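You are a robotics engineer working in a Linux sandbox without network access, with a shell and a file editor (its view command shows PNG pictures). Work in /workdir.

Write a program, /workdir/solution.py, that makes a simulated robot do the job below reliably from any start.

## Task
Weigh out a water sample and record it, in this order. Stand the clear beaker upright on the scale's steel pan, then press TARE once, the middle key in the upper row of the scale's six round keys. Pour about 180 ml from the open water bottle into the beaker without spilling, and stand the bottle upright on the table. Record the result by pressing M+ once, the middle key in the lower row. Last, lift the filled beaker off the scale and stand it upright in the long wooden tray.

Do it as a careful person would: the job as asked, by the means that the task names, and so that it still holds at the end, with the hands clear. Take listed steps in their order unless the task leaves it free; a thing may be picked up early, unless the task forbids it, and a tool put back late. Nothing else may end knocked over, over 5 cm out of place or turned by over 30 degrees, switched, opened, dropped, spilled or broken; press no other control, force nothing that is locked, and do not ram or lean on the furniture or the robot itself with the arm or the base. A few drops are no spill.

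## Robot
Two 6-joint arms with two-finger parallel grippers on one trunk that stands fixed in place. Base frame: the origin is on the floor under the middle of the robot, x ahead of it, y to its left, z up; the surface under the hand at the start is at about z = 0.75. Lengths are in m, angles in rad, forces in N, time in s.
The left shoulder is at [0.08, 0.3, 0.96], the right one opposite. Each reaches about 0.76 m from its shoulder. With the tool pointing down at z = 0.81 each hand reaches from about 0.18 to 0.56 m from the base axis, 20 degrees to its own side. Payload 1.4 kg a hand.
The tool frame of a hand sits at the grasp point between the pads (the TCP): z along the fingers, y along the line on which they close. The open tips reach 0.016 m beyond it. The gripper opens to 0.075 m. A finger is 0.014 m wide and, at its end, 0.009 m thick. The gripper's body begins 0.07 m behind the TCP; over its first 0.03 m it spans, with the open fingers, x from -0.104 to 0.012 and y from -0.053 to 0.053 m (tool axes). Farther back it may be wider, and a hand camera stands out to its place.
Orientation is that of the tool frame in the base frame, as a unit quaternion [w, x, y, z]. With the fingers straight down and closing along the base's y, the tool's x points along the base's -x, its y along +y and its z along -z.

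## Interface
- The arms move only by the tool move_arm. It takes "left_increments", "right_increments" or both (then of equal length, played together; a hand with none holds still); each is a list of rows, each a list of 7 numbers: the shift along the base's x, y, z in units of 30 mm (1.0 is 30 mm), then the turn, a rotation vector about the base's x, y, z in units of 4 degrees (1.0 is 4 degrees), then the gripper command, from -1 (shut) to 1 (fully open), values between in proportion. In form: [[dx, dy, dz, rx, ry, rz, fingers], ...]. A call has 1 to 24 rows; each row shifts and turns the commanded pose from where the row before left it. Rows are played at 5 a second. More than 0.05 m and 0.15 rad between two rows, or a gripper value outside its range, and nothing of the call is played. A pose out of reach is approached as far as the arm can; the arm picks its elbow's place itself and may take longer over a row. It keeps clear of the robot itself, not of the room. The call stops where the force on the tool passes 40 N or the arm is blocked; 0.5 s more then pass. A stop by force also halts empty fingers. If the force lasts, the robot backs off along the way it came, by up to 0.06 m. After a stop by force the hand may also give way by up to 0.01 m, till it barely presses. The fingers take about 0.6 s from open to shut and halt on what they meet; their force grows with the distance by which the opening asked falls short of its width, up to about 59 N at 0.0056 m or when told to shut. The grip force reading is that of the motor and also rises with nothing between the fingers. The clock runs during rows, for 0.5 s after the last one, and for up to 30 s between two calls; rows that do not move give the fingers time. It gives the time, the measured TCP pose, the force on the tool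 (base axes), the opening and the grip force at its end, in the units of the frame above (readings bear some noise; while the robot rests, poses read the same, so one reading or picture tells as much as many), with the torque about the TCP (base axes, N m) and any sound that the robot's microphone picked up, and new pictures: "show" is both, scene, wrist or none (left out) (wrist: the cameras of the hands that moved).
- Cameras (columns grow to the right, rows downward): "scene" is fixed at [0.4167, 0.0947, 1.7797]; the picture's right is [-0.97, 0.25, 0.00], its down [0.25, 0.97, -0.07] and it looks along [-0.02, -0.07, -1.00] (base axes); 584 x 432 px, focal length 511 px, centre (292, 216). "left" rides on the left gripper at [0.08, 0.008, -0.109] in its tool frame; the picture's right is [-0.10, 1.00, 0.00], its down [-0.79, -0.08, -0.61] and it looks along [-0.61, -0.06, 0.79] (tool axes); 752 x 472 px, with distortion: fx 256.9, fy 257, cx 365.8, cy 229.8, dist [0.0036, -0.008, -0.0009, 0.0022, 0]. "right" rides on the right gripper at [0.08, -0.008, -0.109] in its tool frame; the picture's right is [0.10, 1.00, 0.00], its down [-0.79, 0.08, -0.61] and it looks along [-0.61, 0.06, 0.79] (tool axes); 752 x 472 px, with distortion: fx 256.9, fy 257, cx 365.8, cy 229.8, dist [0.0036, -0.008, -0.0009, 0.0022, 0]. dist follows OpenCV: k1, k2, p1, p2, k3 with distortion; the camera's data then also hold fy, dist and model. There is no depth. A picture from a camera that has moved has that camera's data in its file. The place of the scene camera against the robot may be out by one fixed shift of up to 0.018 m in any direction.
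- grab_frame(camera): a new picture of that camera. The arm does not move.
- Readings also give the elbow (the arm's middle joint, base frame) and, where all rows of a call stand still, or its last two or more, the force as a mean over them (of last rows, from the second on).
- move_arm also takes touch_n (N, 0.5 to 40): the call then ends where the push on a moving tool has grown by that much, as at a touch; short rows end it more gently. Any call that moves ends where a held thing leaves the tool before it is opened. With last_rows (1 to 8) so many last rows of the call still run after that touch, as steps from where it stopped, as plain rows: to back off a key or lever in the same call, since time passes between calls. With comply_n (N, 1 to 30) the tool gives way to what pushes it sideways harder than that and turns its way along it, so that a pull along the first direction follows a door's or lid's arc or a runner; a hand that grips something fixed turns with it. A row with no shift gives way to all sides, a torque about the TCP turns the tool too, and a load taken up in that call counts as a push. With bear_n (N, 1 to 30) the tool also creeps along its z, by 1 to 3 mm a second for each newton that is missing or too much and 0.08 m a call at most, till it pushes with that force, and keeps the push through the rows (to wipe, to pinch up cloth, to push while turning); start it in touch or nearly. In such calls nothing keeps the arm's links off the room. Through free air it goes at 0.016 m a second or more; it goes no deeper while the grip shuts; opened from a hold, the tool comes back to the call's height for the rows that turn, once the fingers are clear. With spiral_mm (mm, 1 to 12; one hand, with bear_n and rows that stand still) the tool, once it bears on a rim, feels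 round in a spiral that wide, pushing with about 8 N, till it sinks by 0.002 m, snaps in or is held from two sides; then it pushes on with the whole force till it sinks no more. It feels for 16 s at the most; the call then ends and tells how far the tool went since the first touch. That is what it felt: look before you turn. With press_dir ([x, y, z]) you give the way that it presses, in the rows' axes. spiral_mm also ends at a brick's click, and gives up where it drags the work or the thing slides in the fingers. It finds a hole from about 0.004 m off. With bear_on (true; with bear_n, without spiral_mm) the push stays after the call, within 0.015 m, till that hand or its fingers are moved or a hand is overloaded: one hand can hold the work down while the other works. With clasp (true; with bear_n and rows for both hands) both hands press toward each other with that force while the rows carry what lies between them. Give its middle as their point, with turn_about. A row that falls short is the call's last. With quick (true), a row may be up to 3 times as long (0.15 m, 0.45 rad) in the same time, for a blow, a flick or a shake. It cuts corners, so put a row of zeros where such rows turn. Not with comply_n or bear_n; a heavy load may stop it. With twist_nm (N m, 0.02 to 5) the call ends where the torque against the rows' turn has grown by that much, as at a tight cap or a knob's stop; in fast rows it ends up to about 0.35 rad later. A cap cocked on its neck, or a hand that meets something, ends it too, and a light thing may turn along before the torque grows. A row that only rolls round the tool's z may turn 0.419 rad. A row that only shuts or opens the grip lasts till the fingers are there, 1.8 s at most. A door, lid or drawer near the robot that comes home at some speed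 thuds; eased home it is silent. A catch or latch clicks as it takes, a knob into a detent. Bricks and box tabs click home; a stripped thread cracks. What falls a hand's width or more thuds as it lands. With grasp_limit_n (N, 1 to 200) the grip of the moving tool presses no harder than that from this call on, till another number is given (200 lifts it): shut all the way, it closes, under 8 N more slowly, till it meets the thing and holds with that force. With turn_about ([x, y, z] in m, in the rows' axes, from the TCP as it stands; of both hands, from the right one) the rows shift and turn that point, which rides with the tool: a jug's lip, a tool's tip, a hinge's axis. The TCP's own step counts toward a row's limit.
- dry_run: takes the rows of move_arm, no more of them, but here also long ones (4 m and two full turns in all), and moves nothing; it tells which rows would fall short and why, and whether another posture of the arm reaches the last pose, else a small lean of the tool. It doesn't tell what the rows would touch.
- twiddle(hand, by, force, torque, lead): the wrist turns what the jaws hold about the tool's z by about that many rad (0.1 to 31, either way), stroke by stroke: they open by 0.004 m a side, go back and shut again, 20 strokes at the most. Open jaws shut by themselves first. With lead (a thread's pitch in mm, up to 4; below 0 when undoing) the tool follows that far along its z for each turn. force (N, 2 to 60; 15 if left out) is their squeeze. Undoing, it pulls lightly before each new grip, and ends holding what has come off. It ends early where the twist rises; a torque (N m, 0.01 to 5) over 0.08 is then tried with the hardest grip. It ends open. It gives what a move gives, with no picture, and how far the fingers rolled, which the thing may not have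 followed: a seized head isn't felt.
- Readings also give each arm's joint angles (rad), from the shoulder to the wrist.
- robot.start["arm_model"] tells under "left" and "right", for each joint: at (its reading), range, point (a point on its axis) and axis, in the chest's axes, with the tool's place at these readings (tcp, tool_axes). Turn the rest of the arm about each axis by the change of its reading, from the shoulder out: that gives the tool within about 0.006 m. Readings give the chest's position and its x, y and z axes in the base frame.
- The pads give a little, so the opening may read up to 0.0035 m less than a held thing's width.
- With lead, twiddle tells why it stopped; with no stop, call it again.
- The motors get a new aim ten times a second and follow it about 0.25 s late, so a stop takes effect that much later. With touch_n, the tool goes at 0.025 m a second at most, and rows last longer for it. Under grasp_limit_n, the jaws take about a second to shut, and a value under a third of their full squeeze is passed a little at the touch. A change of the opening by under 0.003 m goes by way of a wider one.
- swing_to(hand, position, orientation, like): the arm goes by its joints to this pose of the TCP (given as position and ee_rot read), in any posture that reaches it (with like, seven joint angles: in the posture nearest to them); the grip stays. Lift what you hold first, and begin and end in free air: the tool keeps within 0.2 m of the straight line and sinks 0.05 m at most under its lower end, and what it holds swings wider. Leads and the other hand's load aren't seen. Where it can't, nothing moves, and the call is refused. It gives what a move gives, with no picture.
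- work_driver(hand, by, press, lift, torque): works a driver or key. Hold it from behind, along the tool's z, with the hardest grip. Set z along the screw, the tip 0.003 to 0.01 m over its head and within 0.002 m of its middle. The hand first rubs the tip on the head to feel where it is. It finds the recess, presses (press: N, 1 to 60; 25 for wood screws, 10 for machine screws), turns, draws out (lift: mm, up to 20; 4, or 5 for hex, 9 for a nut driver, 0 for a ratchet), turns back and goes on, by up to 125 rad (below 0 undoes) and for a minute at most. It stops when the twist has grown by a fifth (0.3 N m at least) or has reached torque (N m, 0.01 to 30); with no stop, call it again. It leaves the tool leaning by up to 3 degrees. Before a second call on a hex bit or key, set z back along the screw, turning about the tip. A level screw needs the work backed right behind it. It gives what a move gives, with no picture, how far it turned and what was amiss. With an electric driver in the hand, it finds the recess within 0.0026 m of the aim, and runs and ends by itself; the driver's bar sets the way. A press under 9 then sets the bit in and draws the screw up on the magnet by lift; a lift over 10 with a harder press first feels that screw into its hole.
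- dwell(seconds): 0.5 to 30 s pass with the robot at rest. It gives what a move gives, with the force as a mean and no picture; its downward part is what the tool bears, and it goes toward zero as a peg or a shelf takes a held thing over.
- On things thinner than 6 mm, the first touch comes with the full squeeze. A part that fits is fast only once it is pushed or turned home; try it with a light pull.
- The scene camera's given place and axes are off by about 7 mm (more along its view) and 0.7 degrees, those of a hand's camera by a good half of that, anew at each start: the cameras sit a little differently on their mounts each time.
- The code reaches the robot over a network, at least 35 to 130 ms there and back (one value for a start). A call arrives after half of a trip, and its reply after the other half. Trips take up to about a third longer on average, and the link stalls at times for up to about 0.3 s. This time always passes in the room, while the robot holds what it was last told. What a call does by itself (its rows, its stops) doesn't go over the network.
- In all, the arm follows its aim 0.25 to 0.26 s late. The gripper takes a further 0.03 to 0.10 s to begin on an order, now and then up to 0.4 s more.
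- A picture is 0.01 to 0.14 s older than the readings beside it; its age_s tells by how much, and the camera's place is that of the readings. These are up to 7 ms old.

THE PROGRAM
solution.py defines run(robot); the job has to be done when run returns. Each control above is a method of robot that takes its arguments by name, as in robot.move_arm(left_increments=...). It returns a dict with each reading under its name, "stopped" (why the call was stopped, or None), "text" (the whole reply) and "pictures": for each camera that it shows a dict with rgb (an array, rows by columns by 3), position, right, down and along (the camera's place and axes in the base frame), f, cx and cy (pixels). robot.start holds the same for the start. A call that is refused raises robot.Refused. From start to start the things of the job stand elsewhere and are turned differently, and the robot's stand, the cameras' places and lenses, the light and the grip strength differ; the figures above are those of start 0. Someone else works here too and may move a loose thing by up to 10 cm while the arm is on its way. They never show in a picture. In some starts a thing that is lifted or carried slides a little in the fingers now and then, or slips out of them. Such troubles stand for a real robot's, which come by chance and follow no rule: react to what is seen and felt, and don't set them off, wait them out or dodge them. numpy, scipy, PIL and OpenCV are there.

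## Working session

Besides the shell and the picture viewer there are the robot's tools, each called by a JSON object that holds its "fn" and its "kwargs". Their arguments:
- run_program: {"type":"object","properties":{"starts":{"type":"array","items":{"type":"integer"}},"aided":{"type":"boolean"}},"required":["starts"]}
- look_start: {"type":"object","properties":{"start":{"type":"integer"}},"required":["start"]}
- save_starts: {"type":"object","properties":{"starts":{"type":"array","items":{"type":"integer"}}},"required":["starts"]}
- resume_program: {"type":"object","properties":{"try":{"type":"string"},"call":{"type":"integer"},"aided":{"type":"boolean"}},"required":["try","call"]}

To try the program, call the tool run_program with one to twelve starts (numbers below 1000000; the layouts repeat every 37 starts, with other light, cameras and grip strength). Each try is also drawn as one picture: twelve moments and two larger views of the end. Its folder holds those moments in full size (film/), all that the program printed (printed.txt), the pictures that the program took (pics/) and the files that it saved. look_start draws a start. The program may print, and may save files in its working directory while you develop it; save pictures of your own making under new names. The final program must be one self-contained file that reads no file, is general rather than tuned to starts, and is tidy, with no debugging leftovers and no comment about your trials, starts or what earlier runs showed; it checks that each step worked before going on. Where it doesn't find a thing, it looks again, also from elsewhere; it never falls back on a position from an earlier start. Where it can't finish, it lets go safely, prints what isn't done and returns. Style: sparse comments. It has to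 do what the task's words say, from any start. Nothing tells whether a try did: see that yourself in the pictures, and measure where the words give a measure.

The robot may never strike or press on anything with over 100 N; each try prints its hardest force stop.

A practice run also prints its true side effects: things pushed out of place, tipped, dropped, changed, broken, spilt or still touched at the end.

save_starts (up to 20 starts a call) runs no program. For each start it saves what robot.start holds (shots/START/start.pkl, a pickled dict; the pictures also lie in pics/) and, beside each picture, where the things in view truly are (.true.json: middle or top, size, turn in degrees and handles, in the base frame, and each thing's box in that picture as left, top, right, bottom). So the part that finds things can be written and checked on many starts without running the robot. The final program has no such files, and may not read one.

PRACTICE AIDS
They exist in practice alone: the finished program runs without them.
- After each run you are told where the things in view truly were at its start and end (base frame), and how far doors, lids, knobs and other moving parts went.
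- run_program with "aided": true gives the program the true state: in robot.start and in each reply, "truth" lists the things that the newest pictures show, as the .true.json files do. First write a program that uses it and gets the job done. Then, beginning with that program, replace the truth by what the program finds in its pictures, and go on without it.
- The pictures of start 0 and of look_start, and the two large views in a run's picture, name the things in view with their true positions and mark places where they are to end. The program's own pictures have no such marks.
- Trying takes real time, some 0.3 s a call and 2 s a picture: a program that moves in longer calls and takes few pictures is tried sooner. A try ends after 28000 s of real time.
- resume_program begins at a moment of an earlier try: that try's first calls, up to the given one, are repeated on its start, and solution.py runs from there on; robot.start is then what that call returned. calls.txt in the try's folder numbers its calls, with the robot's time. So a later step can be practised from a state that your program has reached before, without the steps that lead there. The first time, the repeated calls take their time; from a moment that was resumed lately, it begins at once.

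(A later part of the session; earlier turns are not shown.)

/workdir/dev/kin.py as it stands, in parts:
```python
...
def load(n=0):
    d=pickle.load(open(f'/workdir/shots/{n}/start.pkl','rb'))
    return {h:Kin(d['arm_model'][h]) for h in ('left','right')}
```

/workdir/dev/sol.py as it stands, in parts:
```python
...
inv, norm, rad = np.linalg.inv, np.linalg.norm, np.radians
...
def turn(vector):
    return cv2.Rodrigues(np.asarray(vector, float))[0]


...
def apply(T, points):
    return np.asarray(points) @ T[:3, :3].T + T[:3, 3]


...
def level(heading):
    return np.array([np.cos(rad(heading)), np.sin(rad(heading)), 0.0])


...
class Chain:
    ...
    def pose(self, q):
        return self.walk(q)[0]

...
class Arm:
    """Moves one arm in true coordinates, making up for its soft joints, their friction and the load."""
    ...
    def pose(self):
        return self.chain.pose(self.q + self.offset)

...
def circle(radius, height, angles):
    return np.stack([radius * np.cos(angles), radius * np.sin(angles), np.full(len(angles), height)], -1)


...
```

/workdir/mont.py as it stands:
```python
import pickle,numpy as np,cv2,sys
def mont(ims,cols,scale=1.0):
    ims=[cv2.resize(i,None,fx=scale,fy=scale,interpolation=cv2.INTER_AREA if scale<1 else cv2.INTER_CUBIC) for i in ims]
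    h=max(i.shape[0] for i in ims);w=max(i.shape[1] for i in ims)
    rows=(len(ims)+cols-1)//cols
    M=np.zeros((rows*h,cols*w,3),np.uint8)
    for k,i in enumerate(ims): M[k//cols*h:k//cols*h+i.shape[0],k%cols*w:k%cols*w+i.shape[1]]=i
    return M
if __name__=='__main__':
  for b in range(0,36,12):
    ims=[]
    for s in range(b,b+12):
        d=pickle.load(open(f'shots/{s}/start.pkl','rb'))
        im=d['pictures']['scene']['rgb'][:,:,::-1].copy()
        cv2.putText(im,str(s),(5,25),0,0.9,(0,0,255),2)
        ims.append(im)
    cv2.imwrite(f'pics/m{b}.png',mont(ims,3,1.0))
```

```bash
cd /workdir; awk '/== tilt/{f=1} f' runs/026_start65/out.txt | head -190 | cut -c1-200
```

```text
[146 248s] == tilt
[147 248s] FOUND beaker wide [520. 144. 855.] match 0.51 error [ 0.2  1.5 -1.1]
[148 254s]    l 18 at [502 240 965] err [ 1.9 -0.6 -1. ] [-0.1 -0.2 -0.1] gap 0.059 F [-3.2, 1.7, -7.2]
[149 254s] track 0.86 [7.52 0.02 2.73 0.   0.   0.  ]
[149 254s] HELD bottle [502. 234. 861.] tilt 44 slide in tool [ 1.6 -2.1  4.9] fresh
[150 258s]    l 12 at [498 253 960] err [ 1.9 -1.7  1.7] [-0.7 -0.6 -0.2] gap 0.059 F [-2.6, 1.9, -4.2]
[150 258s] == pour
[151 258s] track 0.86 [7.52 0.02 2.73 0.   0.   0.  ]
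[151 258s] HELD bottle [500. 245. 857.] tilt 63 slide in tool [-0.9 -0.4  4.3] fresh
[152 258s] FOUND beaker wide [522. 148. 854.] match 0.56 error [ 1.7  5.5 -2.1]
[153 261s]    l 2 at [497 254 961] err [ 2.  -1.4  1.5] [-0.7 -0.9 -0.2] gap 0.059 F [-0.1, 0.6, -3.9]
[154 261s] display '0000' 1 0.08 3.99 -0.11
[154 261s] POUR 260.9 tilt 67.5 grams 0 flow 0 65 [ 3.7 -0.3 -3.4] {}
[155 261s] track 0.85 [7.52 0.02 2.73 0.   0.   0.  ]
[155 261s] HELD bottle [500. 246. 857.] tilt 65 slide in tool [-1.5 -1.1  4.7] fresh
[156 261s] FOUND beaker wide [523. 151. 854.] match 0.55 error [ 2.7  8.  -2.1]
[157 265s]    l 2 at [497 255 963] err [ 2.2 -1.9  2.2] [-0.9 -0.7 -0.2] gap 0.059 F [-4.4, 3.2, -4.5]
[158 265s] display '0031' 1 0.08 3.28 0.08
[158 265s] POUR 264.7 tilt 70.0 grams 31 flow 0 67 [ 3.8 -0.  -3. ] {}
[159 266s]    l 1 at [498 255 964] err [ 2.9 -2.7  2.4] [-0.8 -1.1  0. ] gap 0.059 F [-7.5, 3.6, -4.0]
[160 266s] display '0105' 1 0.06 3.91 -0.05
[160 266s] == untilt
[161 267s]    l 2 at [497 250 955] err [ 0.5 -1.4 -2.5] [-0.4  0.1 -0.3] gap 0.059 F [6.5, -2.8, -3.6]
[162 267s] display '0001' 1 0.06 4.54 -0.02
[164 268s] display '0000' 1 0.07 4.07 -0.08
[164 268s] poured 0
[165 270s]    l 5 at [497 255 962] err [ 2.5 -2.   1.3] [-0.7 -0.5 -0.3] gap 0.059 F [-4.1, 2.6, -4.2]
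[165 270s] == pour
[166 270s] track 0.84 [7.52 0.02 2.73 0.   0.   0.  ]
[166 270s] HELD bottle [500. 247. 858.] tilt 67 slide in tool [-1.  -0.4  4.3] fresh
[167 270s] FOUND beaker wide [524. 146. 854.] match 0.55 error [ 2.1  7.  -2.6]
[168 273s]    l 2 at [498 256 966] err [ 3.3 -1.9  3.1] [-0.8 -0.9 -0.1] gap 0.059 F [1.3, 0.0, -3.7]
[169 273s] display '0035' 1 0.1 2.92 0.04
[169 273s] POUR 273.0 tilt 71.8 grams 35 flow 0 69 [ 2.8  0.2 -3.3] {}
[170 274s]    l 1 at [498 256 966] err [ 3.5 -2.6  2.6] [-1.  -0.9 -0.1] gap 0.059 F [-2.4, 2.1, -2.7]
[171 274s] display '0070' 1 0.09 3.85 0.01
[171 274s] POUR 273.9 tilt 72.6 grams 70 flow 27.2 70 [ 2.8  0.7 -2.5] {}
[172 275s]    l 1 at [498 256 967] err [ 3.3 -2.6  2.4] [-1.1 -0.9 -0. ] gap 0.059 F [-3.9, 2.8, -4.0]
[173 275s] display '0116' 1 0.08 3.99 0.03
[173 275s] POUR 274.8 tilt 73.2 grams 116 flow 43.9 70 [ 3.   0.5 -1.9] {}
[173 275s] == untilt
[174 277s]    l 2 at [497 252 953] err [ 1.1 -1.5 -4.7] [-0.6  0.4 -0. ] gap 0.059 F [4.1, -2.7, -4.8]
[175 277s] display '0003' 1 0.08 3.2 -0.02
[177 278s] display '0000' 1 0.09 3.74 -0.11
[179 280s] display '0000' 1 0.09 3.62 -0.16
[179 280s] poured 0
[180 281s]    l 5 at [497 256 965] err [ 2.  -2.5  2.5] [-0.8 -0.9  0.1] gap 0.059 F [-5.8, 3.6, -5.5]
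[180 281s] == pour
[181 281s] track 0.84 [7.52 0.02 2.73 0.   0.   0.  ]
[181 281s] HELD bottle [499. 247. 861.] tilt 69 slide in tool [-1.5 -0.6  3.8] fresh
[182 281s] FOUND beaker wide [527. 145. 853.] match 0.56 error [ 2.5 10.  -3.6]
[183 284s]    l 2 at [497 256 968] err [ 3.  -3.1  3.4] [-1.  -1.5  0.1] gap 0.059 F [-4.5, 2.8, -4.0]
[184 284s] display '0016' 1 0.07 4.39 -0.01
[184 284s] POUR 284.3 tilt 74.2 grams 16 flow 0 71 [ 3.5 -0.3 -2.6] {}
[185 285s]    l 1 at [498 256 969] err [ 3.4 -3.5  3.6] [-1.1 -1.2 -0.2] gap 0.059 F [-0.9, 1.1, -4.0]
[186 285s] display '0072' 1 0.06 3.71 -0.13
[186 285s] POUR 285.2 tilt 75.0 grams 72 flow 43.6 72 [ 3.2 -0.2 -2.6] {}
[187 286s]    l 1 at [498 256 970] err [ 3.5 -3.6  3.1] [-1.4 -1.2 -0.2] gap 0.059 F [-3.0, 1.8, -3.4]
[188 286s] display '0150' 1 0.06 3.57 0.0
[188 286s] == untilt
[189 287s]    l 2 at [496 253 954] err [-0.  -1.8 -4.7] [-0.3  0.2  0.1] gap 0.059 F [1.3, -2.8, -3.3]
[190 287s] display '0002' 1 0.07 3.39 -0.08
[192 289s] display '0000' 1 0.07 3.9 -0.14
[194 290s] display '0000' 1 0.07 4.05 -0.15
[194 290s] poured 0
[195 292s]    l 5 at [496 257 966] err [ 2.1 -1.8  0.9] [-0.6 -0.6 -0.1] gap 0.059 F [2.2, -0.1, -3.3]
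[195 292s] == pour
[196 292s] track 0.83 [7.52 0.02 2.73 0.   0.   0.  ]
[196 292s] HELD bottle [499. 249. 861.] tilt 72 slide in tool [-1.1 -0.7  4.3] fresh
[197 292s] FOUND beaker wide [528. 137. 853.] match 0.58 error [ 1.4  6.4 -3.1]
[198 295s]    l 2 at [497 258 970] err [ 2.6 -2.   2.1] [-0.4 -0.7 -0.2] gap 0.059 F [-1.2, 1.0, -2.6]
[199 295s] display '0000' 1 0.08 3.95 -0.12
[199 295s] POUR 294.7 tilt 76.6 grams 0 flow 0 74 [ 4.  -0.  -3.3] {}
[200 295s] track 0.83 [7.52 0.02 2.73 0.   0.   0.  ]
[200 295s] HELD bottle [500. 249. 864.] tilt 74 slide in tool [-2.  -0.7  4.7] fresh
[201 295s] FOUND beaker wide [527. 136. 854.] match 0.58 error [ 0.9  4.9 -2.6]
[202 298s]    l 2 at [496 259 971] err [ 2.4 -1.1  1.2] [-0.8 -0.8  0.1] gap 0.059 F [-4.6, 3.3, -4.2]
[203 298s] display '0001' 1 0.07 4.42 0.01
[203 298s] POUR 298.0 tilt 79.1 grams 1 flow 0 77 [ 3.2 -0.4 -2.7] {}
[204 298s] track 0.83 [7.52 0.02 2.73 0.   0.   0.  ]
[204 298s] HELD bottle [499. 250. 866.] tilt 77 slide in tool [-2.  -0.7  3.6] fresh
[205 298s] FOUND beaker wide [527. 136. 854.] match 0.59 error [ 0.9  4.9 -2.6]
[206 301s]    l 2 at [496 259 976] err [ 2.3 -1.8  2. ] [-0.7 -0.7 -0.2] gap 0.059 F [2.3, -1.3, -1.9]
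[207 301s] display '0002' 1 0.07 3.53 -0.0
[207 301s] POUR 301.2 tilt 81.6 grams 2 flow 0 79 [ 4.4  0.1 -3.2] {}
[208 302s]    l 1 at [495 259 977] err [ 1.7 -1.6  1.5] [-0.6 -0.6 -0.1] gap 0.059 F [-7.5, 4.8, -5.9]
[209 302s] display '0011' 1 0.07 4.22 0.0
[209 302s] POUR 302.2 tilt 82.4 grams 11 flow 6.3 80 [ 4.  -0.1 -2.2] {}
[210 303s]    l 1 at [495 260 978] err [ 1.5 -1.4  0.5] [-0.6 -0.3 -0.1] gap 0.059 F [-7.2, 5.4, -5.3]
[211 303s] display '0021' 1 0.07 3.8 -0.02
[211 303s] POUR 303.1 tilt 83.1 grams 21 flow 9.7 81 [ 4.3 -0.4 -2.6] {}
[212 304s]    l 1 at [496 259 980] err [ 2.  -1.6  1. ] [-0.5 -0.7 -0. ] gap 0.059 F [-4.6, 4.8, -5.3]
[213 304s] display '0034' 1 0.06 3.72 -0.02
[213 304s] POUR 304.0 tilt 83.8 grams 34 flow 13.0 82 [ 3.7 -0.1 -2.5] {}
[214 305s]    l 1 at [496 260 981] err [ 1.9 -1.2  0.5] [-0.5 -0.7 -0.2] gap 0.059 F [-0.6, 1.3, -3.6]
[215 305s] display '0044' 1 0.07 4.39 -0.02
[215 305s] POUR 304.9 tilt 84.5 grams 44 flow 11.7 82 [ 3.9 -0.6 -2.1] {}
[216 306s]    l 1 at [494 260 982] err [ 0.6 -1.5  0.8] [-0.5 -0.2 -0.2] gap 0.059 F [-4.1, 3.2, -4.5]
[217 306s] display '0056' 1 0.07 3.57 -0.04
[217 306s] POUR 305.8 tilt 85.2 grams 56 flow 12.8 83 [ 4.1 -0.3 -2.8] {}
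[218 307s]    l 1 at [495 259 983] err [ 1.1 -1.7  0.1] [-0.5 -0.4  0.1] gap 0.059 F [-4.7, 2.7, -4.1]
[219 307s] display '0069' 1 0.07 3.49 -0.03
[219 307s] POUR 306.8 tilt 85.9 grams 69 flow 13.0 84 [ 3.6 -0.1 -2.3] {}
[220 308s]    l 1 at [495 260 984] err [ 1.3 -1.5  0.2] [-0.4 -0.4 -0.2] gap 0.059 F [-1.1, 2.9, -4.2]
[221 308s] display '0082' 1 0.07 3.47 0.01
[221 308s] POUR 307.7 tilt 86.5 grams 82 flow 14.0 85 [ 3.4 -0.2 -2.6] {}
[222 309s]    l 1 at [496 259 988] err [ 2.  -1.8  2.5] [-0.4 -0.7 -0.2] gap 0.059 F [3.1, -1.3, -1.8]
[223 309s] display '0097' 1 0.06 4.87 -0.07
[223 309s] POUR 308.7 tilt 87.2 grams 97 flow 14.7 85 [ 3.7  0.2 -2.2] {}
[224 310s]    l 1 at [495 260 987] err [ 1.  -1.   0.4] [-0.8 -0.2 -0.2] gap 0.059 F [-4.2, 3.7, -4.1]
[225 310s] display '0110' 1 0.06 4.54 -0.04
[225 310s] POUR 309.6 tilt 87.8 grams 110 flow 14.5 86 [ 3.6 -0.6 -2.4] {}
[226 311s]    l 1 at [494 260 988] err [ 0.7 -0.5  0.1] [-0.6 -0.3 -0.2] gap 0.059 F [-0.4, 1.0, -3.5]
[227 311s] display '0122' 1 0.05 4.43 -0.03
[227 311s] POUR 310.6 tilt 88.4 grams 122 flow 12.8 86 [ 3.9  0.  -2.1] {}
[228 312s]    l 1 at [495 260 989] err [ 1.1 -0.7 -0.2] [-0.4 -0.4 -0.2] gap 0.059 F [-2.8, 3.5, -3.4]
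[229 312s] display '0134' 1 0.05 4.35 -0.01
[229 312s] POUR 311.5 tilt 88.9 grams 134 flow 13.2 87 [ 3.5 -0.7 -1.6] {}
[230 312s]    l 1 at [496 259 990] err [ 1.7 -1.3  0.2] [-0.7 -0.3 -0.3] gap 0.059 F [0.2, 1.7, -2.3]
[231 312s] display '0147' 1 0.06 4.98 -0.08
[231 312s] POUR 312.4 tilt 89.2 grams 147 flow 14.1 87 [ 3.9  0.  -1.7] {}
[232 313s]    l 1 at [496 259 990] err [ 1.8 -1.4 -0.2] [-0.8 -0.4 -0.3] gap 0.059 F [-2.9, 2.9, -3.0]
[233 313s] display '0157' 1 0.05 4.57 -0.0
[233 313s] POUR 313.3 tilt 89.4 grams 157 flow 12.0 87 [ 3.8  0.1 -1.7] {}
[234 314s]    l 1 at [495 259 990] err [ 1.5 -1.6  0.2] [-0.2 -0.3 -0.2] gap 0.059 F [-5.5, 5.2, -3.4]
[235 314s] display '0165' 1 0.05 4.04 -0.01
[235 314s] POUR 314.3 tilt 89.5 grams 165 flow 9.2 88 [ 4.1  0.4 -2.2] {}
[236 315s]    l 1 at [495 259 991] err [ 1.6 -1.4  0.4] [-0.4 -0.3 -0.2] gap 0.059 F [-3.5, 2.2, -3.2]
[237 315s] display '0173' 1 0.05 4.61 -0.05
[237 315s] POUR 315.2 tilt 89.6 grams 173 flow 9.0 88 [ 4.   0.2 -2.6] {}
[237 315s] == untilt
[238 317s]    l 2 at [497 258 973] err [ 2.6 -2.6  2.1] [-0.3 -0.8 -0.2] gap 0.0588 F [4.8, -4.1, -2.0]
[239 317s] display '0210' 1 0.05 4.9 0.01
[241 318s] display '0204' 1 0.06 4.95 -0.05
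[243 319s] display '0206' 1 0.06 3.11 -0.04
[245 320s] display '0206' 1 0.06 3.18 -0.01
[245 320s] poured 206
[246 324s]    l 12 at [502 235 967] err [ 0.6 -0.3 -3.8] [-0.1  0.1 -0. ] gap 0.0588 F [3.7, -3.3, -2.9]
[247 327s]    l 13 at [605 387 987] err [-0.6 -2.9 -1.1] [-0.   0.1  0.1] gap 0.0588 F [-4.7, -0.4, -3.5]
[248 327s] track 0.86 [7.52 0.02 2.73 0.   0.   0.  ]
[248 327s] HELD bottle [603. 382. 886.] tilt 1 slide in tool [ 3.1 -4.   2.8] fresh
[248 327s] == bottle down
[249 331s]    l 13 at [605 388 865] err [-0.1 -1.6 -0.9] [-0.1  0.5  0. ] gap 0.0588 F [-0.6, -0.5, 0.4]
[249 331s] HELD bottle [605. 384. 765.] tilt 1 slide in tool [ 1.8 -3.3  4. ] fresh
[250 333s]    l 8 at [606 389 850] err [ 0.9 -0.6  6.1] [ 0.1 -0.6  0.2] gap 0.0588 F [-2.9, -0.4, 2.4]
[251 335s]    l 9 at [607 389 849] err [ 1.2 -0.2  4.7] [ 0.2 -1.   0.1] gap 0.0588 F [0.7, 0.2, 3.4]
[251 335s] HELD bottle [607. 386. 750.] tilt 2 slide in tool [ 0.2 -3.6  4.2] fresh
[252 337s]    l 4 at [607 388 850] err [ 0.4 -1.8  1.2] [-0.1 -0.2 -0.1] gap 0.0588 F [1.9, 0.2, 3.1]
[253 338s]    l 5 at [607 388 850] err [ 0.3 -1.4  1.3] [-0.1 -0.2 -0.1] gap 0.0749 F [-0.1, -0.4, -0.2]
[253 338s] == withdraw
[254 340s]    l 8 at [560 387 871] err [-1.1 -0.9 -2.7] [ 0.   0.5 -0.2] gap 0.0749 F [7.5, 1.6, -3.3]
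[255 342s]    l 7 at [ 526  387 1015] err [-0.5 -0.4 -0.5] [0.2 0.4 0. ] gap 0.0749 F [-1.5, 1.2, -0.8]
[256 344s]    l 5 at [ 444  385 1006] err [-0.9 -0.1  0.3] [0.5 0.2 0.2] gap 0.0749 F [1.1, -0.1, 0.2]
[257 344s] FOUND bottle wide [613. 389. 746.] match 0.61 error [ 2.7  4.3 -3.1]
[257 344s] == check pan
[258 347s]    r 3 at [518 -56 984] err [-1.4  1.5 -0.9] [-0.1  0.1 -0. ] gap 0.0 F [1.0, 0.8, 0.6]
[259 347s] panel right 0.92 0.72 off [ 1.41  0.68 -0.5   0.47 -0.15 -0.04]
[260 347s] FOUND beaker wide [527. 131. 855.] match 0.54 error [ 0.4  1.  -1.2]
[261 347s] display '0180' 1 0.07 3.39 -0.17
[263 351s] display '0180' 1 0.07 3.24 -0.1
[263 351s] == press
[264 353s]    r 7 at [629 -24 889] err [0.8 0.6 4.1] [ 0.1 -0.2  0.2] gap 0.0 F [-1.4, -0.2, 0.3]
[265 355s]    r 5 at [636  18 846] err [0.3 2.4 2.1] [ 0.  -0.   0.4] gap 0.0 F [-5.9, -2.9, 1.6]
[266 355s] panel right 0.88 0.6 off [-0.67 -0.36  0.45  0.52 -0.5  -0.28]
[266 355s] tip [ 1.29  4.16 29.12] {}
[267 358s]    r 6 at [636  22 836] err [ 0.6 -0.8  1.3] [-0.2  0.1  0.4] gap 0.0 F [-6.1, -3.8, 1.6]
[268 358s] panel right 0.87 0.57 off [-0.67 -0.04  0.51  0.48 -0.3  -0.17]
[268 358s] tip [ 1.42  0.7  18.43] {}
[269 361s]    r 4 at [637  28 830] err [ 1.3 -0.4  1.9] [-0.  -0.   0.4] gap 0.0 F [-7.4, -3.9, 1.3]
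[270 362s]    r 2 at [637  28 830] err [1.3 0.5 2.4] [ 0.1 -0.1  0.4] gap 0.0 F [-4.1, -2.6, 1.1]
[271 362s]    r 2 at [637  27 829] err [1.4 0.9 2.7] [ 0.2 -0.1  0.2] gap 0.0 F [-5.5, -2.9, 0.2]
[272 362s] panel right 0.86 0.54 off [-0.75 -0.05  0.02  0.45 -0.23 -0.19]
[272 362s] tip [ 1.88  0.74 10.97] {}
[273 365s]    r 7 at [636  31 824] err [ 0.8 -0.1  2.7] [ 0.2 -0.2  0.2] gap 0.0 F [-6.3, -3.8, 1.2]
[274 365s] panel right 0.85 0.53 off [-0.38 -0.18  0.35  0.43 -0.16 -0.08]
[274 365s] tip [0.89 0.06 4.7 ] {}
[275 368s]    r 4 at [635  33 820] err [-0.4  1.   0.4] [0.1 0.3 0.4] gap 0.0 F [-7.6, -4.3, 3.5] heard: click
[276 368s] tip [ 0.73 -1.54  1.63] {'memory plus key': 0.0011} clicks 1
[277 369s]    r 4 at [633  16 831] err [-2.3 -0.9 -8.2] [-0.4  1.   0.1] gap 0.0 F [3.6, 2.3, -2.7]
[278 371s]    r 6 at [628 -24 881] err [ 0.6 -0.1 -4. ] [-0.   0.5 -0. ] gap 0.0 F [5.2, 2.0, -0.3]
[278 371s] clicks 1
[278 371s] == tray
[279 376s]    r 21 at [ 427 -146 1015] err [ 1.  -0.9 -0.1] [ 0.  -0.1  0.5] gap 0.075 F [-1.4, 0.4, -0.1]
[281 378s]    r 9 at [ 397 -267 1014] err [-1.2 -0.9 -1.1] [ 0.1  0.1 -0.1] gap 0.075 F [3.9, 1.6, 1.2]
[282 378s] TRAY right [ 529. -196.  750.] 0 match 0.51 error [-8.2  5.1 -7.1] 0.0
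[283 384s]    l 12 at [ 420   94 1015] err [ 0.1 -1.3  0.2] [0.2 0.1 0.1] gap 0.0749 F [-3.1, 2.7, -2.8]
[284 384s] TRAY left [ 526. -202.  750.] 1 match 0.81 error [-11.2  -0.9  -7.1] 0.0
[285 389s]    l 13 at [ 377  299 1014] err [-3.1 -0.9 -0.6] [ 0.3  0.6 -0.3] gap 0.0749 F [3.7, -1.0, 0.8]
[285 389s] == beaker stage 0
[286 392s]    r 13 at [ 431   55 1076] err [ 1.1 -1.  -0.3] [-0.1 -0.1  0. ] gap 0.075 F [0.2, 0.4, 0.4]
```

```bash
cd /workdir; cat show.py; python - <<'E'
import pickle
L=pickle.load(open('runs/026_start65/log.pkl','rb'))
for i,l in enumerate(L):
    if 140<l['n']<262: 
        b=l['truth']['lab beaker'];w=l['truth']['water bottle']
        print(i+1,l['n'],l['hand'],l['tag'],b['centre'],b.get('tilt'),b.get('yaw'),w['centre'],w.get('tilt'))
print(b,w)
E
```

```text
import pickle,cv2,numpy as np,sys,glob
from mont import mont
run=(glob.glob(f'/workdir/runs/{sys.argv[1]}')+glob.glob(f'/workdir/runs/{sys.argv[1]}*'))[0];sel=sys.argv[2].split(',');cols=int(sys.argv[3]);sc=float(sys.argv[4])
crop=[int(x) for x in sys.argv[5].split(',')] if len(sys.argv)>5 else [0,472,0,752]
L=pickle.load(open(f'{run}/log.pkl','rb'));ims=[]
def hit(l):
    for s in sel:
        if '-' in s and s[0].isdigit():
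            a,b=s.split('-')
            if int(a)<=l['n']<=int(b): return True
        elif s==str(l['n']) or s==l['tag']: return True
for l in L:
    if hit(l):
        im=(l['rgb'] if 'rgb' in l else cv2.imread(run+'/'+l['file']))[::-1,::-1,::-1][crop[0]:crop[1],crop[2]:crop[3]]
        im=cv2.resize(im,None,fx=sc,fy=sc,interpolation=cv2.INTER_AREA if sc<1 else cv2.INTER_CUBIC)
        cv2.putText(im,f"{l['n']} {l['tag']}",(3,12),0,.4,(0,0,255),1);ims.append(im)
cv2.imwrite('/workdir/pics/a.png',mont(ims,cols,1))
56 142 right check pan [0.531, 0.133, 0.904] 0 76.0 [0.616, 0.377, 0.857] 0
57 144 left bottle lift [0.531, 0.133, 0.904] 0 76.0 [0.616, 0.377, 0.877] 0
58 146 left bottle lift [0.531, 0.133, 0.904] 0 76.0 [0.615, 0.378, 0.993] 0
59 147 right tilt [0.531, 0.133, 0.904] 0 76.0 [0.615, 0.378, 0.993] 0
60 149 left tilt [0.531, 0.133, 0.904] 0 76.0 [0.515, 0.225, 0.968] 44
61 151 left pour [0.531, 0.133, 0.904] 0 76.0 [0.513, 0.236, 0.964] 63
62 152 right pour [0.531, 0.133, 0.904] 0 76.0 [0.513, 0.236, 0.964] 63
63 154 right pour [0.531, 0.133, 0.904] 0 76.0 [0.513, 0.237, 0.964] 65
64 155 left pour [0.531, 0.133, 0.904] 0 76.0 [0.513, 0.237, 0.964] 65
65 156 right pour [0.531, 0.133, 0.904] 0 76.0 [0.513, 0.237, 0.964] 65
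66 158 right pour [0.531, 0.133, 0.904] 0 75.0 [0.513, 0.238, 0.966] 67
67 160 right pour [0.532, 0.132, 0.904] 0 76.0 [0.513, 0.238, 0.967] 68
68 162 right untilt [0.533, 0.129, 0.904] 0 78.0 [0.511, 0.231, 0.957] 59
69 164 right untilt [0.533, 0.129, 0.904] 0 78.0 [0.511, 0.231, 0.957] 59
70 166 left pour [0.533, 0.129, 0.904] 0 78.0 [0.513, 0.238, 0.965] 67
71 167 right pour [0.533, 0.129, 0.904] 0 78.0 [0.513, 0.238, 0.965] 67
72 169 right pour [0.534, 0.13, 0.904] 0 77.0 [0.513, 0.239, 0.968] 69
73 171 right pour [0.534, 0.13, 0.904] 0 77.0 [0.513, 0.239, 0.969] 70
74 173 right pour [0.534, 0.13, 0.904] 0 77.0 [0.513, 0.239, 0.97] 70
75 175 right untilt [0.534, 0.124, 0.904] 0 78.0 [0.512, 0.232, 0.956] 61
76 177 right untilt [0.534, 0.124, 0.904] 0 78.0 [0.512, 0.232, 0.956] 61
77 179 right untilt [0.534, 0.124, 0.904] 0 78.0 [0.512, 0.232, 0.956] 61
78 181 left pour [0.535, 0.125, 0.904] 0 77.0 [0.512, 0.238, 0.968] 69
79 182 right pour [0.535, 0.125, 0.904] 0 77.0 [0.512, 0.238, 0.968] 69
80 184 right pour [0.536, 0.125, 0.904] 0 77.0 [0.513, 0.238, 0.971] 71
81 186 right pour [0.536, 0.125, 0.904] 0 77.0 [0.513, 0.238, 0.972] 72
82 188 right pour [0.536, 0.126, 0.905] 0 77.0 [0.513, 0.238, 0.972] 72
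83 190 right untilt [0.537, 0.121, 0.904] 0 78.0 [0.511, 0.233, 0.957] 64
84 192 right untilt [0.537, 0.121, 0.904] 0 78.0 [0.51, 0.234, 0.957] 64
85 194 right untilt [0.537, 0.121, 0.904] 0 78.0 [0.51, 0.234, 0.957] 64
86 196 left pour [0.537, 0.121, 0.904] 0 78.0 [0.512, 0.24, 0.968] 72
87 197 right pour [0.537, 0.121, 0.904] 0 78.0 [0.512, 0.24, 0.968] 72
88 199 right pour [0.537, 0.121, 0.904] 0 78.0 [0.513, 0.24, 0.971] 74
89 200 left pour [0.537, 0.121, 0.904] 0 78.0 [0.513, 0.24, 0.971] 74
90 201 right pour [0.537, 0.121, 0.904] 0 78.0 [0.513, 0.24, 0.971] 74
91 203 right pour [0.537, 0.121, 0.904] 0 78.0 [0.512, 0.241, 0.973] 77
92 204 left pour [0.537, 0.121, 0.904] 0 78.0 [0.512, 0.241, 0.973] 77
93 205 right pour [0.537, 0.121, 0.904] 0 78.0 [0.512, 0.241, 0.973] 77
94 207 right pour [0.537, 0.121, 0.904] 0 78.0 [0.513, 0.241, 0.977] 79
95 209 right pour [0.537, 0.121, 0.904] 0 78.0 [0.512, 0.241, 0.979] 80
96 211 right pour [0.537, 0.121, 0.904] 0 78.0 [0.512, 0.241, 0.979] 81
97 213 right pour [0.537, 0.121, 0.904] 0 78.0 [0.512, 0.241, 0.981] 82
98 215 right pour [0.537, 0.121, 0.904] 0 78.0 [0.512, 0.241, 0.982] 82
99 217 right pour [0.537, 0.121, 0.904] 0 78.0 [0.511, 0.241, 0.983] 83
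100 219 right pour [0.537, 0.121, 0.904] 0 78.0 [0.511, 0.241, 0.984] 84
101 221 right pour [0.537, 0.121, 0.904] 0 78.0 [0.511, 0.241, 0.985] 85
102 223 right pour [0.537, 0.121, 0.904] 0 78.0 [0.512, 0.241, 0.989] 85
103 225 right pour [0.537, 0.121, 0.904] 0 78.0 [0.511, 0.241, 0.988] 86
104 227 right pour [0.537, 0.121, 0.904] 0 78.0 [0.511, 0.242, 0.989] 86
105 229 right pour [0.537, 0.121, 0.904] 0 78.0 [0.511, 0.241, 0.99] 87
106 231 right pour [0.537, 0.121, 0.904] 0 78.0 [0.512, 0.241, 0.991] 87
107 233 right pour [0.537, 0.121, 0.904] 0 78.0 [0.512, 0.241, 0.991] 87
108 235 right pour [0.537, 0.121, 0.904] 0 78.0 [0.512, 0.241, 0.991] 88
109 237 right pour [0.537, 0.121, 0.904] 0 78.0 [0.512, 0.241, 0.991] 88
110 239 right untilt [0.537, 0.121, 0.904] 0 79.0 [0.512, 0.237, 0.974] 78
111 241 right untilt [0.537, 0.121, 0.904] 0 79.0 [0.512, 0.237, 0.974] 78
112 243 right untilt [0.537, 0.121, 0.904] 0 79.0 [0.512, 0.237, 0.974] 78
113 245 right untilt [0.537, 0.121, 0.904] 0 79.0 [0.512, 0.238, 0.974] 78
114 248 left untilt [0.537, 0.12, 0.904] 0 79.0 [0.619, 0.371, 0.993] 1
115 257 left withdraw [0.537, 0.12, 0.904] 0 79.0 [0.627, 0.373, 0.856] 0
116 259 right check pan [0.537, 0.12, 0.904] 0 79.0 [0.627, 0.373, 0.856] 0
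117 260 right check pan [0.537, 0.12, 0.904] 0 79.0 [0.627, 0.373, 0.856] 0
118 261 right check pan [0.537, 0.12, 0.904] 0 79.0 [0.627, 0.373, 0.856] 0
{'name': 'lab beaker', 'centre': [0.537, 0.12, 0.904], 'size': [0.075, 0.071, 0.095], 'yaw': 79.0, 'tilt': 0, 'foot_top_z': [0.857, 0.952]} {'name': 'water bottle', 'centre': [0.627, 0.373, 0.856], 'size': [0.064, 0.064, 0.213], 'yaw': -75.0, 'tilt': 0, 'foot_top_z': [0.75, 0.963]}
```

```bash
cd /workdir; python show.py 026_start65 147,152,160,162,188,190,237,239 2 1.6 120,400,230,600
```

```text
(no output)
```

View /workdir/pics/a.png

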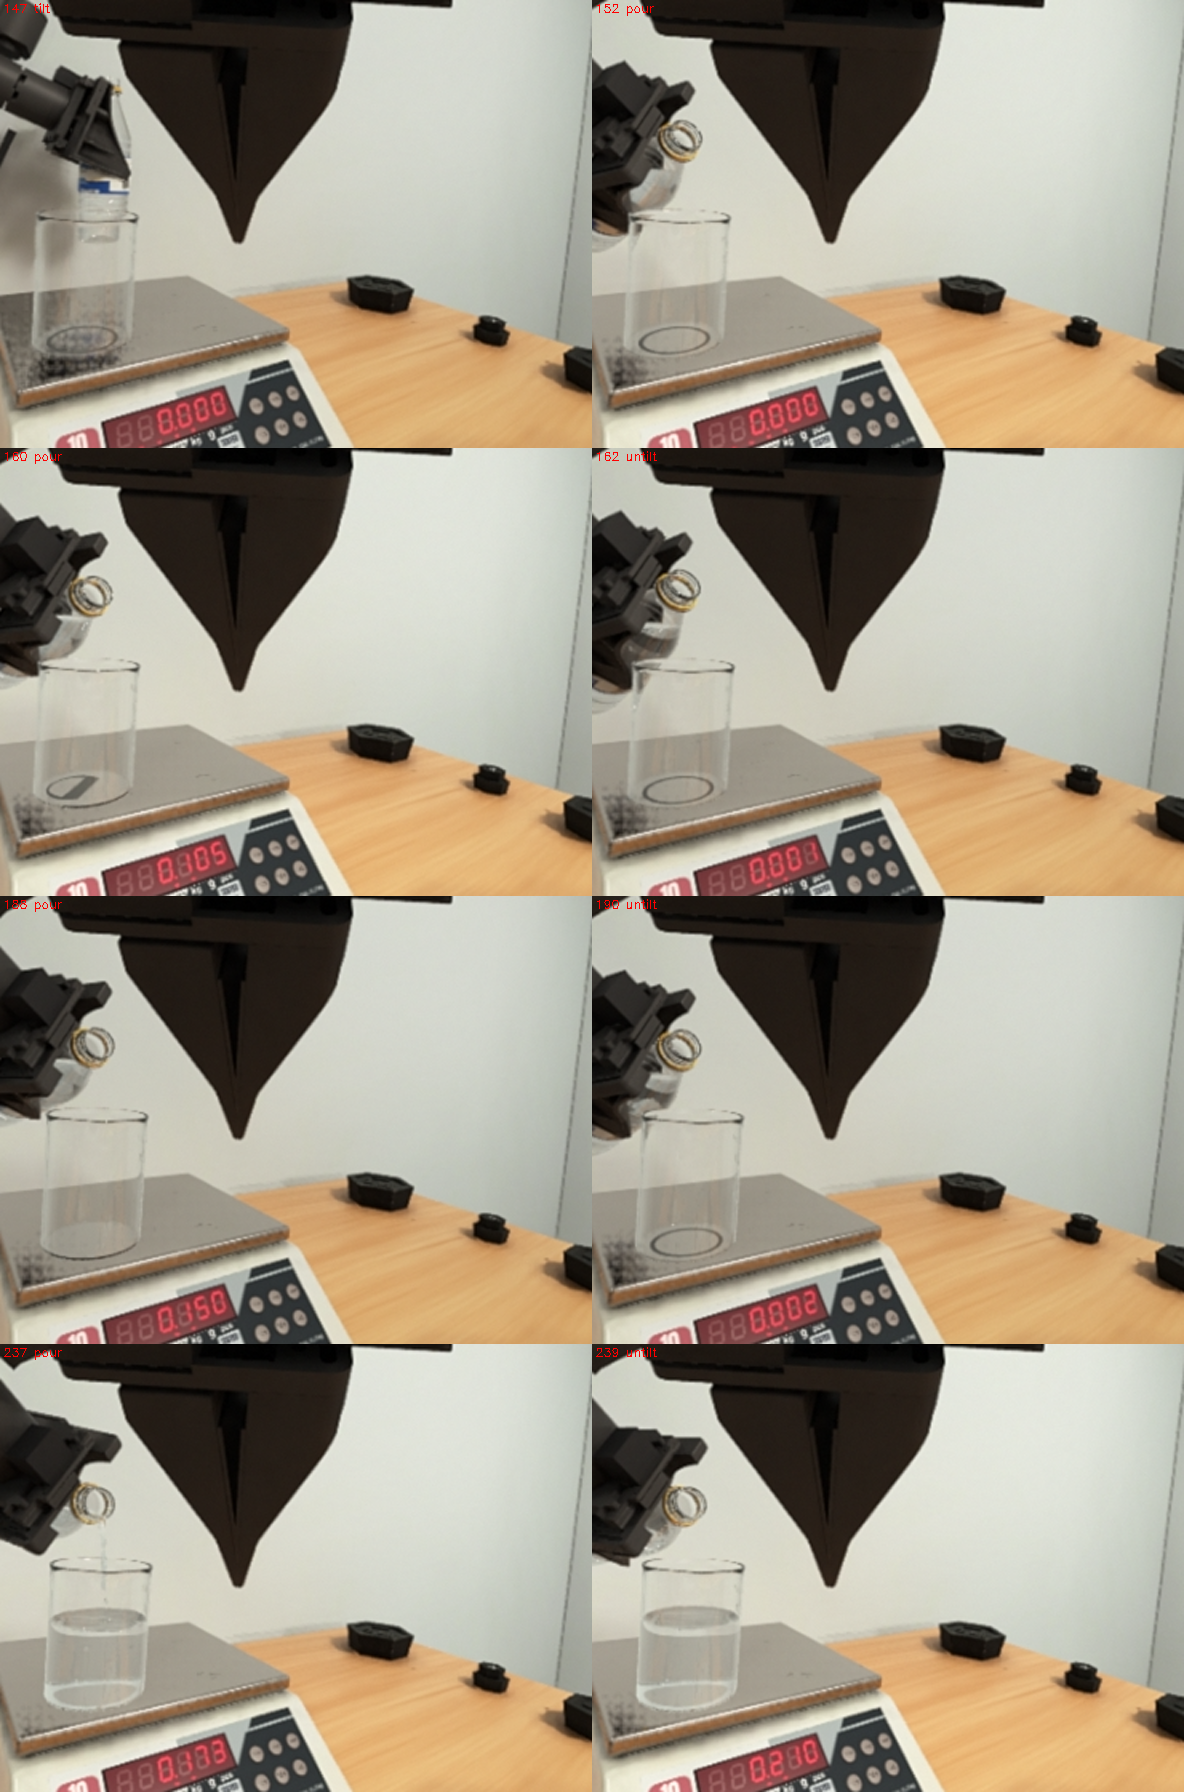

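```bash
cd /workdir/dev; cat > t92.py <<'E'
import sol,pickle,numpy as np,sys,glob
from sol import *
def load(run):
    L=pickle.load(open(run+'/log.pkl','rb'));J=pickle.load(open(run+'/joints.pkl','rb'))
    s=int(run.split('start')[1])%37
    class R: pass
    r=R(); r.start=pickle.load(open(f'../shots/{s}/start.pkl','rb'))
    return L,J,Arm(r,'left')
if __name__=='__main__':
  for run in sorted(glob.glob('../runs/'+sys.argv[1]+'*')):
    L,J,arm=load(run)
    disp={int(l[1:].split()[0]):l.split("'")[1] for l in open(run+'/out.txt') if '] display' in l}
    print(run)
    for l in L:
        if l['hand']=='right' and l['tag'] in('pour','untilt') and l['n'] in disp:
            j=[j for j in J if j['hand']=='left' and j['n']<=l['n']][-1]
            st=l['final_state'];T=arm.chain.pose(j['q']+st[:6]);t=l['truth']
            P=lambda p: st[24:27]+turn(Z*st[27])@(np.array(p)-t['tare key']['centre']+[0,-.0009,.0011])
            c=P(t['lab beaker']['centre'])+0.0475*Z
            rim=c+circle(.0355,0,np.linspace(0,6.28,60))
            loc=apply(inv(T),rim);m=loc[np.abs(loc[:,1]).argmin()]
            y=t['lab beaker']['yaw'];sp=apply(inv(T),c+.0395*level(y+np.degrees(st[27])))
            near=loc[(np.abs(loc[:,1])+.3*loc[:,2]).argmin()]
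            print(l['n'],disp[l['n']],t['water bottle']['tilt'],'centre',(apply(inv(T),c)*1000).round(),'min|y|',(m*1000).round(),'near',(near*1000).round(),'spout',(sp*1000).round())
E
python t92.py 026_start65; python t92.py 026_start69 | head -24
```

```text
../runs/026_start65
154 0000 65 centre [-103.  -51.  -11.] min|y| [-93. -27.  14.] near [-86. -28.  11.] spout [-75. -28.   7.]
158 0031 67 centre [-104.  -49.  -13.] min|y| [-98. -26.  13.] near [-91. -27.  11.] spout [-78. -28.   6.]
160 0105 68 centre [-105.  -49.  -14.] min|y| [-99. -26.  13.] near [-92. -27.  11.] spout [-78. -28.   6.]
162 0001 59 centre [-101.  -53.   -6.] min|y| [-92. -28.  18.] near [-82. -29.  12.] spout [-74. -28.   9.]
164 0000 59 centre [-101.  -53.   -6.] min|y| [-92. -28.  18.] near [-82. -29.  12.] spout [-74. -28.   9.]
169 0035 69 centre [-109.  -49.  -14.] min|y| [-103.  -27.   13.] near [-100.  -27.   12.] spout [-81. -29.   5.]
171 0070 70 centre [-109.  -48.  -14.] min|y| [-103.  -26.   13.] near [-99. -26.  12.] spout [-81. -28.   5.]
173 0116 70 centre [-110.  -48.  -15.] min|y| [-104.  -26.   12.] near [-100.  -26.   11.] spout [-82. -28.   5.]
175 0003 61 centre [-109.  -52.  -11.] min|y| [-100.  -27.   13.] near [-93. -28.  10.] spout [-81. -28.   5.]
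177 0000 61 centre [-109.  -52.  -11.] min|y| [-100.  -27.   13.] near [-93. -28.  10.] spout [-81. -28.   5.]
179 0000 61 centre [-109.  -52.  -11.] min|y| [-100.  -27.   13.] near [-93. -28.  10.] spout [-81. -28.   5.]
184 0016 71 centre [-115.  -49.  -16.] min|y| [-109.  -27.   12.] near [-106.  -27.   11.] spout [-87. -30.   5.]
186 0072 72 centre [-116.  -48.  -16.] min|y| [-113.  -26.   12.] near [-109.  -26.   12.] spout [-87. -29.   5.]
188 0150 72 centre [-115.  -46.  -16.] min|y| [-112.  -25.   12.] near [-109.  -25.   11.] spout [-87. -28.   4.]
190 0002 64 centre [-116.  -49.  -12.] min|y| [-107.  -25.   13.] near [-100.  -26.   10.] spout [-88. -26.   5.]
192 0000 64 centre [-116.  -49.  -12.] min|y| [-107.  -25.   13.] near [-100.  -26.   10.] spout [-88. -26.   5.]
194 0000 64 centre [-116.  -49.  -12.] min|y| [-107.  -25.   13.] near [-100.  -26.   10.] spout [-88. -26.   5.]
199 0000 74 centre [-123.  -45.  -20.] min|y| [-120.  -24.    9.] near [-120.  -24.    9.] spout [-94. -28.   1.]
203 0001 77 centre [-125.  -43.  -23.] min|y| [-126.  -22.    6.] near [-122.  -22.    6.] spout [-96. -27.  -1.]
207 0002 79 centre [-126.  -42.  -23.] min|y| [-127.  -21.    6.] near [-131.  -21.    6.] spout [-97. -27.  -0.]
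209 0011 80 centre [-127.  -41.  -23.] min|y| [-128.  -20.    6.] near [-132.  -20.    5.] spout [-98. -27.  -0.]
211 0021 81 centre [-127.  -40.  -24.] min|y| [-132.  -19.    4.] near [-136.  -20.    3.] spout [-99. -26.  -1.]
213 0034 82 centre [-127.  -41.  -25.] min|y| [-132.  -20.    4.] near [-136.  -21.    3.] spout [-99. -27.  -1.]
215 0044 82 centre [-128.  -40.  -25.] min|y| [-133.  -20.    4.] near [-137.  -20.    3.] spout [-99. -27.  -1.]
217 0056 83 centre [-129.  -39.  -24.] min|y| [-134.  -19.    5.] near [-141.  -19.    3.] spout [-100.  -26.   -0.]
219 0069 84 centre [-129.  -39.  -25.] min|y| [-134.  -18.    3.] near [-141.  -19.    1.] spout [-100.  -26.   -1.]
221 0082 85 centre [-129.  -39.  -25.] min|y| [-134.  -18.    3.] near [-141.  -19.    1.] spout [-101.  -26.   -1.]
223 0097 85 centre [-129.  -41.  -25.] min|y| [-138.  -21.    3.] near [-145.  -21.    0.] spout [-101.  -29.    0.]
225 0110 86 centre [-130.  -39.  -25.] min|y| [-139.  -18.    3.] near [-146.  -19.   -0.] spout [-102.  -27.   -0.]
227 0122 86 centre [-131.  -38.  -26.] min|y| [-140.  -18.    2.] near [-147.  -18.   -1.] spout [-103.  -27.   -1.]
229 0134 87 centre [-131.  -38.  -27.] min|y| [-140.  -18.    1.] near [-147.  -18.   -2.] spout [-103.  -27.   -1.]
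231 0147 87 centre [-130.  -39.  -26.] min|y| [-139.  -18.    2.] near [-146.  -19.   -1.] spout [-102.  -28.   -1.]
233 0157 87 centre [-130.  -39.  -26.] min|y| [-139.  -18.    2.] near [-146.  -19.   -1.] spout [-102.  -28.   -1.]
235 0165 88 centre [-130.  -38.  -27.] min|y| [-139.  -17.    1.] near [-149.  -18.   -4.] spout [-102.  -27.   -1.]
237 0173 88 centre [-131.  -38.  -27.] min|y| [-139.  -18.    1.] near [-149.  -19.   -3.] spout [-102.  -27.   -1.]
239 0210 78 centre [-124.  -42.  -22.] min|y| [-125.  -21.    6.] near [-125.  -21.    6.] spout [-95. -27.  -1.]
241 0204 78 centre [-124.  -42.  -22.] min|y| [-125.  -21.    6.] near [-125.  -21.    6.] spout [-95. -27.  -1.]
243 0206 78 centre [-124.  -42.  -22.] min|y| [-125.  -21.    6.] near [-125.  -21.    6.] spout [-95. -27.  -1.]
245 0206 78 centre [-124.  -42.  -22.] min|y| [-125.  -21.    6.] near [-125.  -21.    6.] spout [-95. -27.  -1.]
../runs/026_start69
128 0000 66 centre [-110.  -46.   -8.] min|y| [-103.  -22.   18.] near [-96. -22.  16.] spout [-109.  -71.  -38.]
132 0002 69 centre [-113.  -42.  -11.] min|y| [-106.  -19.   16.] near [-99. -19.  13.] spout [-112.  -67.  -41.]
134 0004 70 centre [-114.  -41.  -12.] min|y| [-107.  -18.   15.] near [-104.  -18.   14.] spout [-113.  -66.  -43.]
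136 0000 60 centre [-106.  -48.   -1.] min|y| [-96. -23.  23.] near [-87. -24.  17.] spout [-105.  -75.  -30.]
138 0000 60 centre [-106.  -48.   -1.] min|y| [-96. -23.  23.] near [-87. -24.  17.] spout [-105.  -75.  -30.]
143 0000 71 centre [-116.  -40.  -10.] min|y| [-110.  -17.   17.] near [-106.  -17.   16.] spout [-116.  -65.  -40.]
147 0000 73 centre [-119.  -39.  -12.] min|y| [-116.  -17.   15.] near [-112.  -17.   15.] spout [-119.  -63.  -43.]
151 0000 76 centre [-120.  -36.  -15.] min|y| [-118.  -15.   13.] near [-118.  -15.   13.] spout [-120.  -60.  -47.]
155 0000 78 centre [-121.  -35.  -16.] min|y| [-122.  -14.   12.] near [-122.  -14.   12.] spout [-121.  -59.  -48.]
159 0013 81 centre [-123.  -35.  -18.] min|y| [-124.  -14.   11.] near [-128.  -14.   10.] spout [-123.  -58.  -50.]
161 0026 82 centre [-123.  -34.  -17.] min|y| [-124.  -13.   12.] near [-127.  -13.   12.] spout [-123.  -57.  -49.]
163 0041 82 centre [-123.  -34.  -18.] min|y| [-128.  -13.   11.] near [-131.  -13.   10.] spout [-123.  -57.  -50.]
165 0055 83 centre [-123.  -34.  -18.] min|y| [-128.  -13.   10.] near [-132.  -13.   10.] spout [-123.  -57.  -50.]
167 0070 84 centre [-124.  -33.  -18.] min|y| [-129.  -12.   11.] near [-133.  -12.   10.] spout [-124.  -55.  -50.]
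169 0084 84 centre [-124.  -34.  -18.] min|y| [-129.  -13.   11.] near [-136.  -14.    9.] spout [-124.  -56.  -50.]
171 0098 85 centre [-125.  -34.  -18.] min|y| [-130.  -14.   11.] near [-137.  -14.    9.] spout [-125.  -57.  -50.]
173 0111 86 centre [-125.  -35.  -18.] min|y| [-130.  -15.   10.] near [-137.  -15.    8.] spout [-125.  -58.  -50.]
175 0124 86 centre [-125.  -34.  -18.] min|y| [-134.  -14.   10.] near [-137.  -14.    9.] spout [-125.  -57.  -50.]
177 0137 87 centre [-126.  -34.  -17.] min|y| [-134.  -14.   10.] near [-141.  -15.    8.] spout [-126.  -57.  -50.]
179 0149 87 centre [-126.  -34.  -18.] min|y| [-135.  -14.   10.] near [-142.  -14.    7.] spout [-126.  -56.  -50.]
181 0157 87 centre [-126.  -33.  -19.] min|y| [-135.  -13.    9.] near [-142.  -13.    6.] spout [-126.  -55.  -51.]
183 0168 87 centre [-125.  -35.  -18.] min|y| [-134.  -14.    9.] near [-141.  -15.    7.] spout [-125.  -57.  -51.]
185 0177 78 centre [-122.  -34.  -18.] min|y| [-123.  -13.   10.] near [-123.  -13.   10.] spout [-122.  -58.  -50.]
```

```bash
cd /workdir; python show.py 026_start65 151,160,188,239 2 1.3 0,472,0,752; ls runs/026_start65/film | head -20
```

```text
00_0s.png
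01_19s.png
02_76s.png
03_95s.png
04_123s.png
05_145s.png
06_180s.png
07_214s.png
08_268s.png
09_318s.png
10_396s.png
11_450s.png
```

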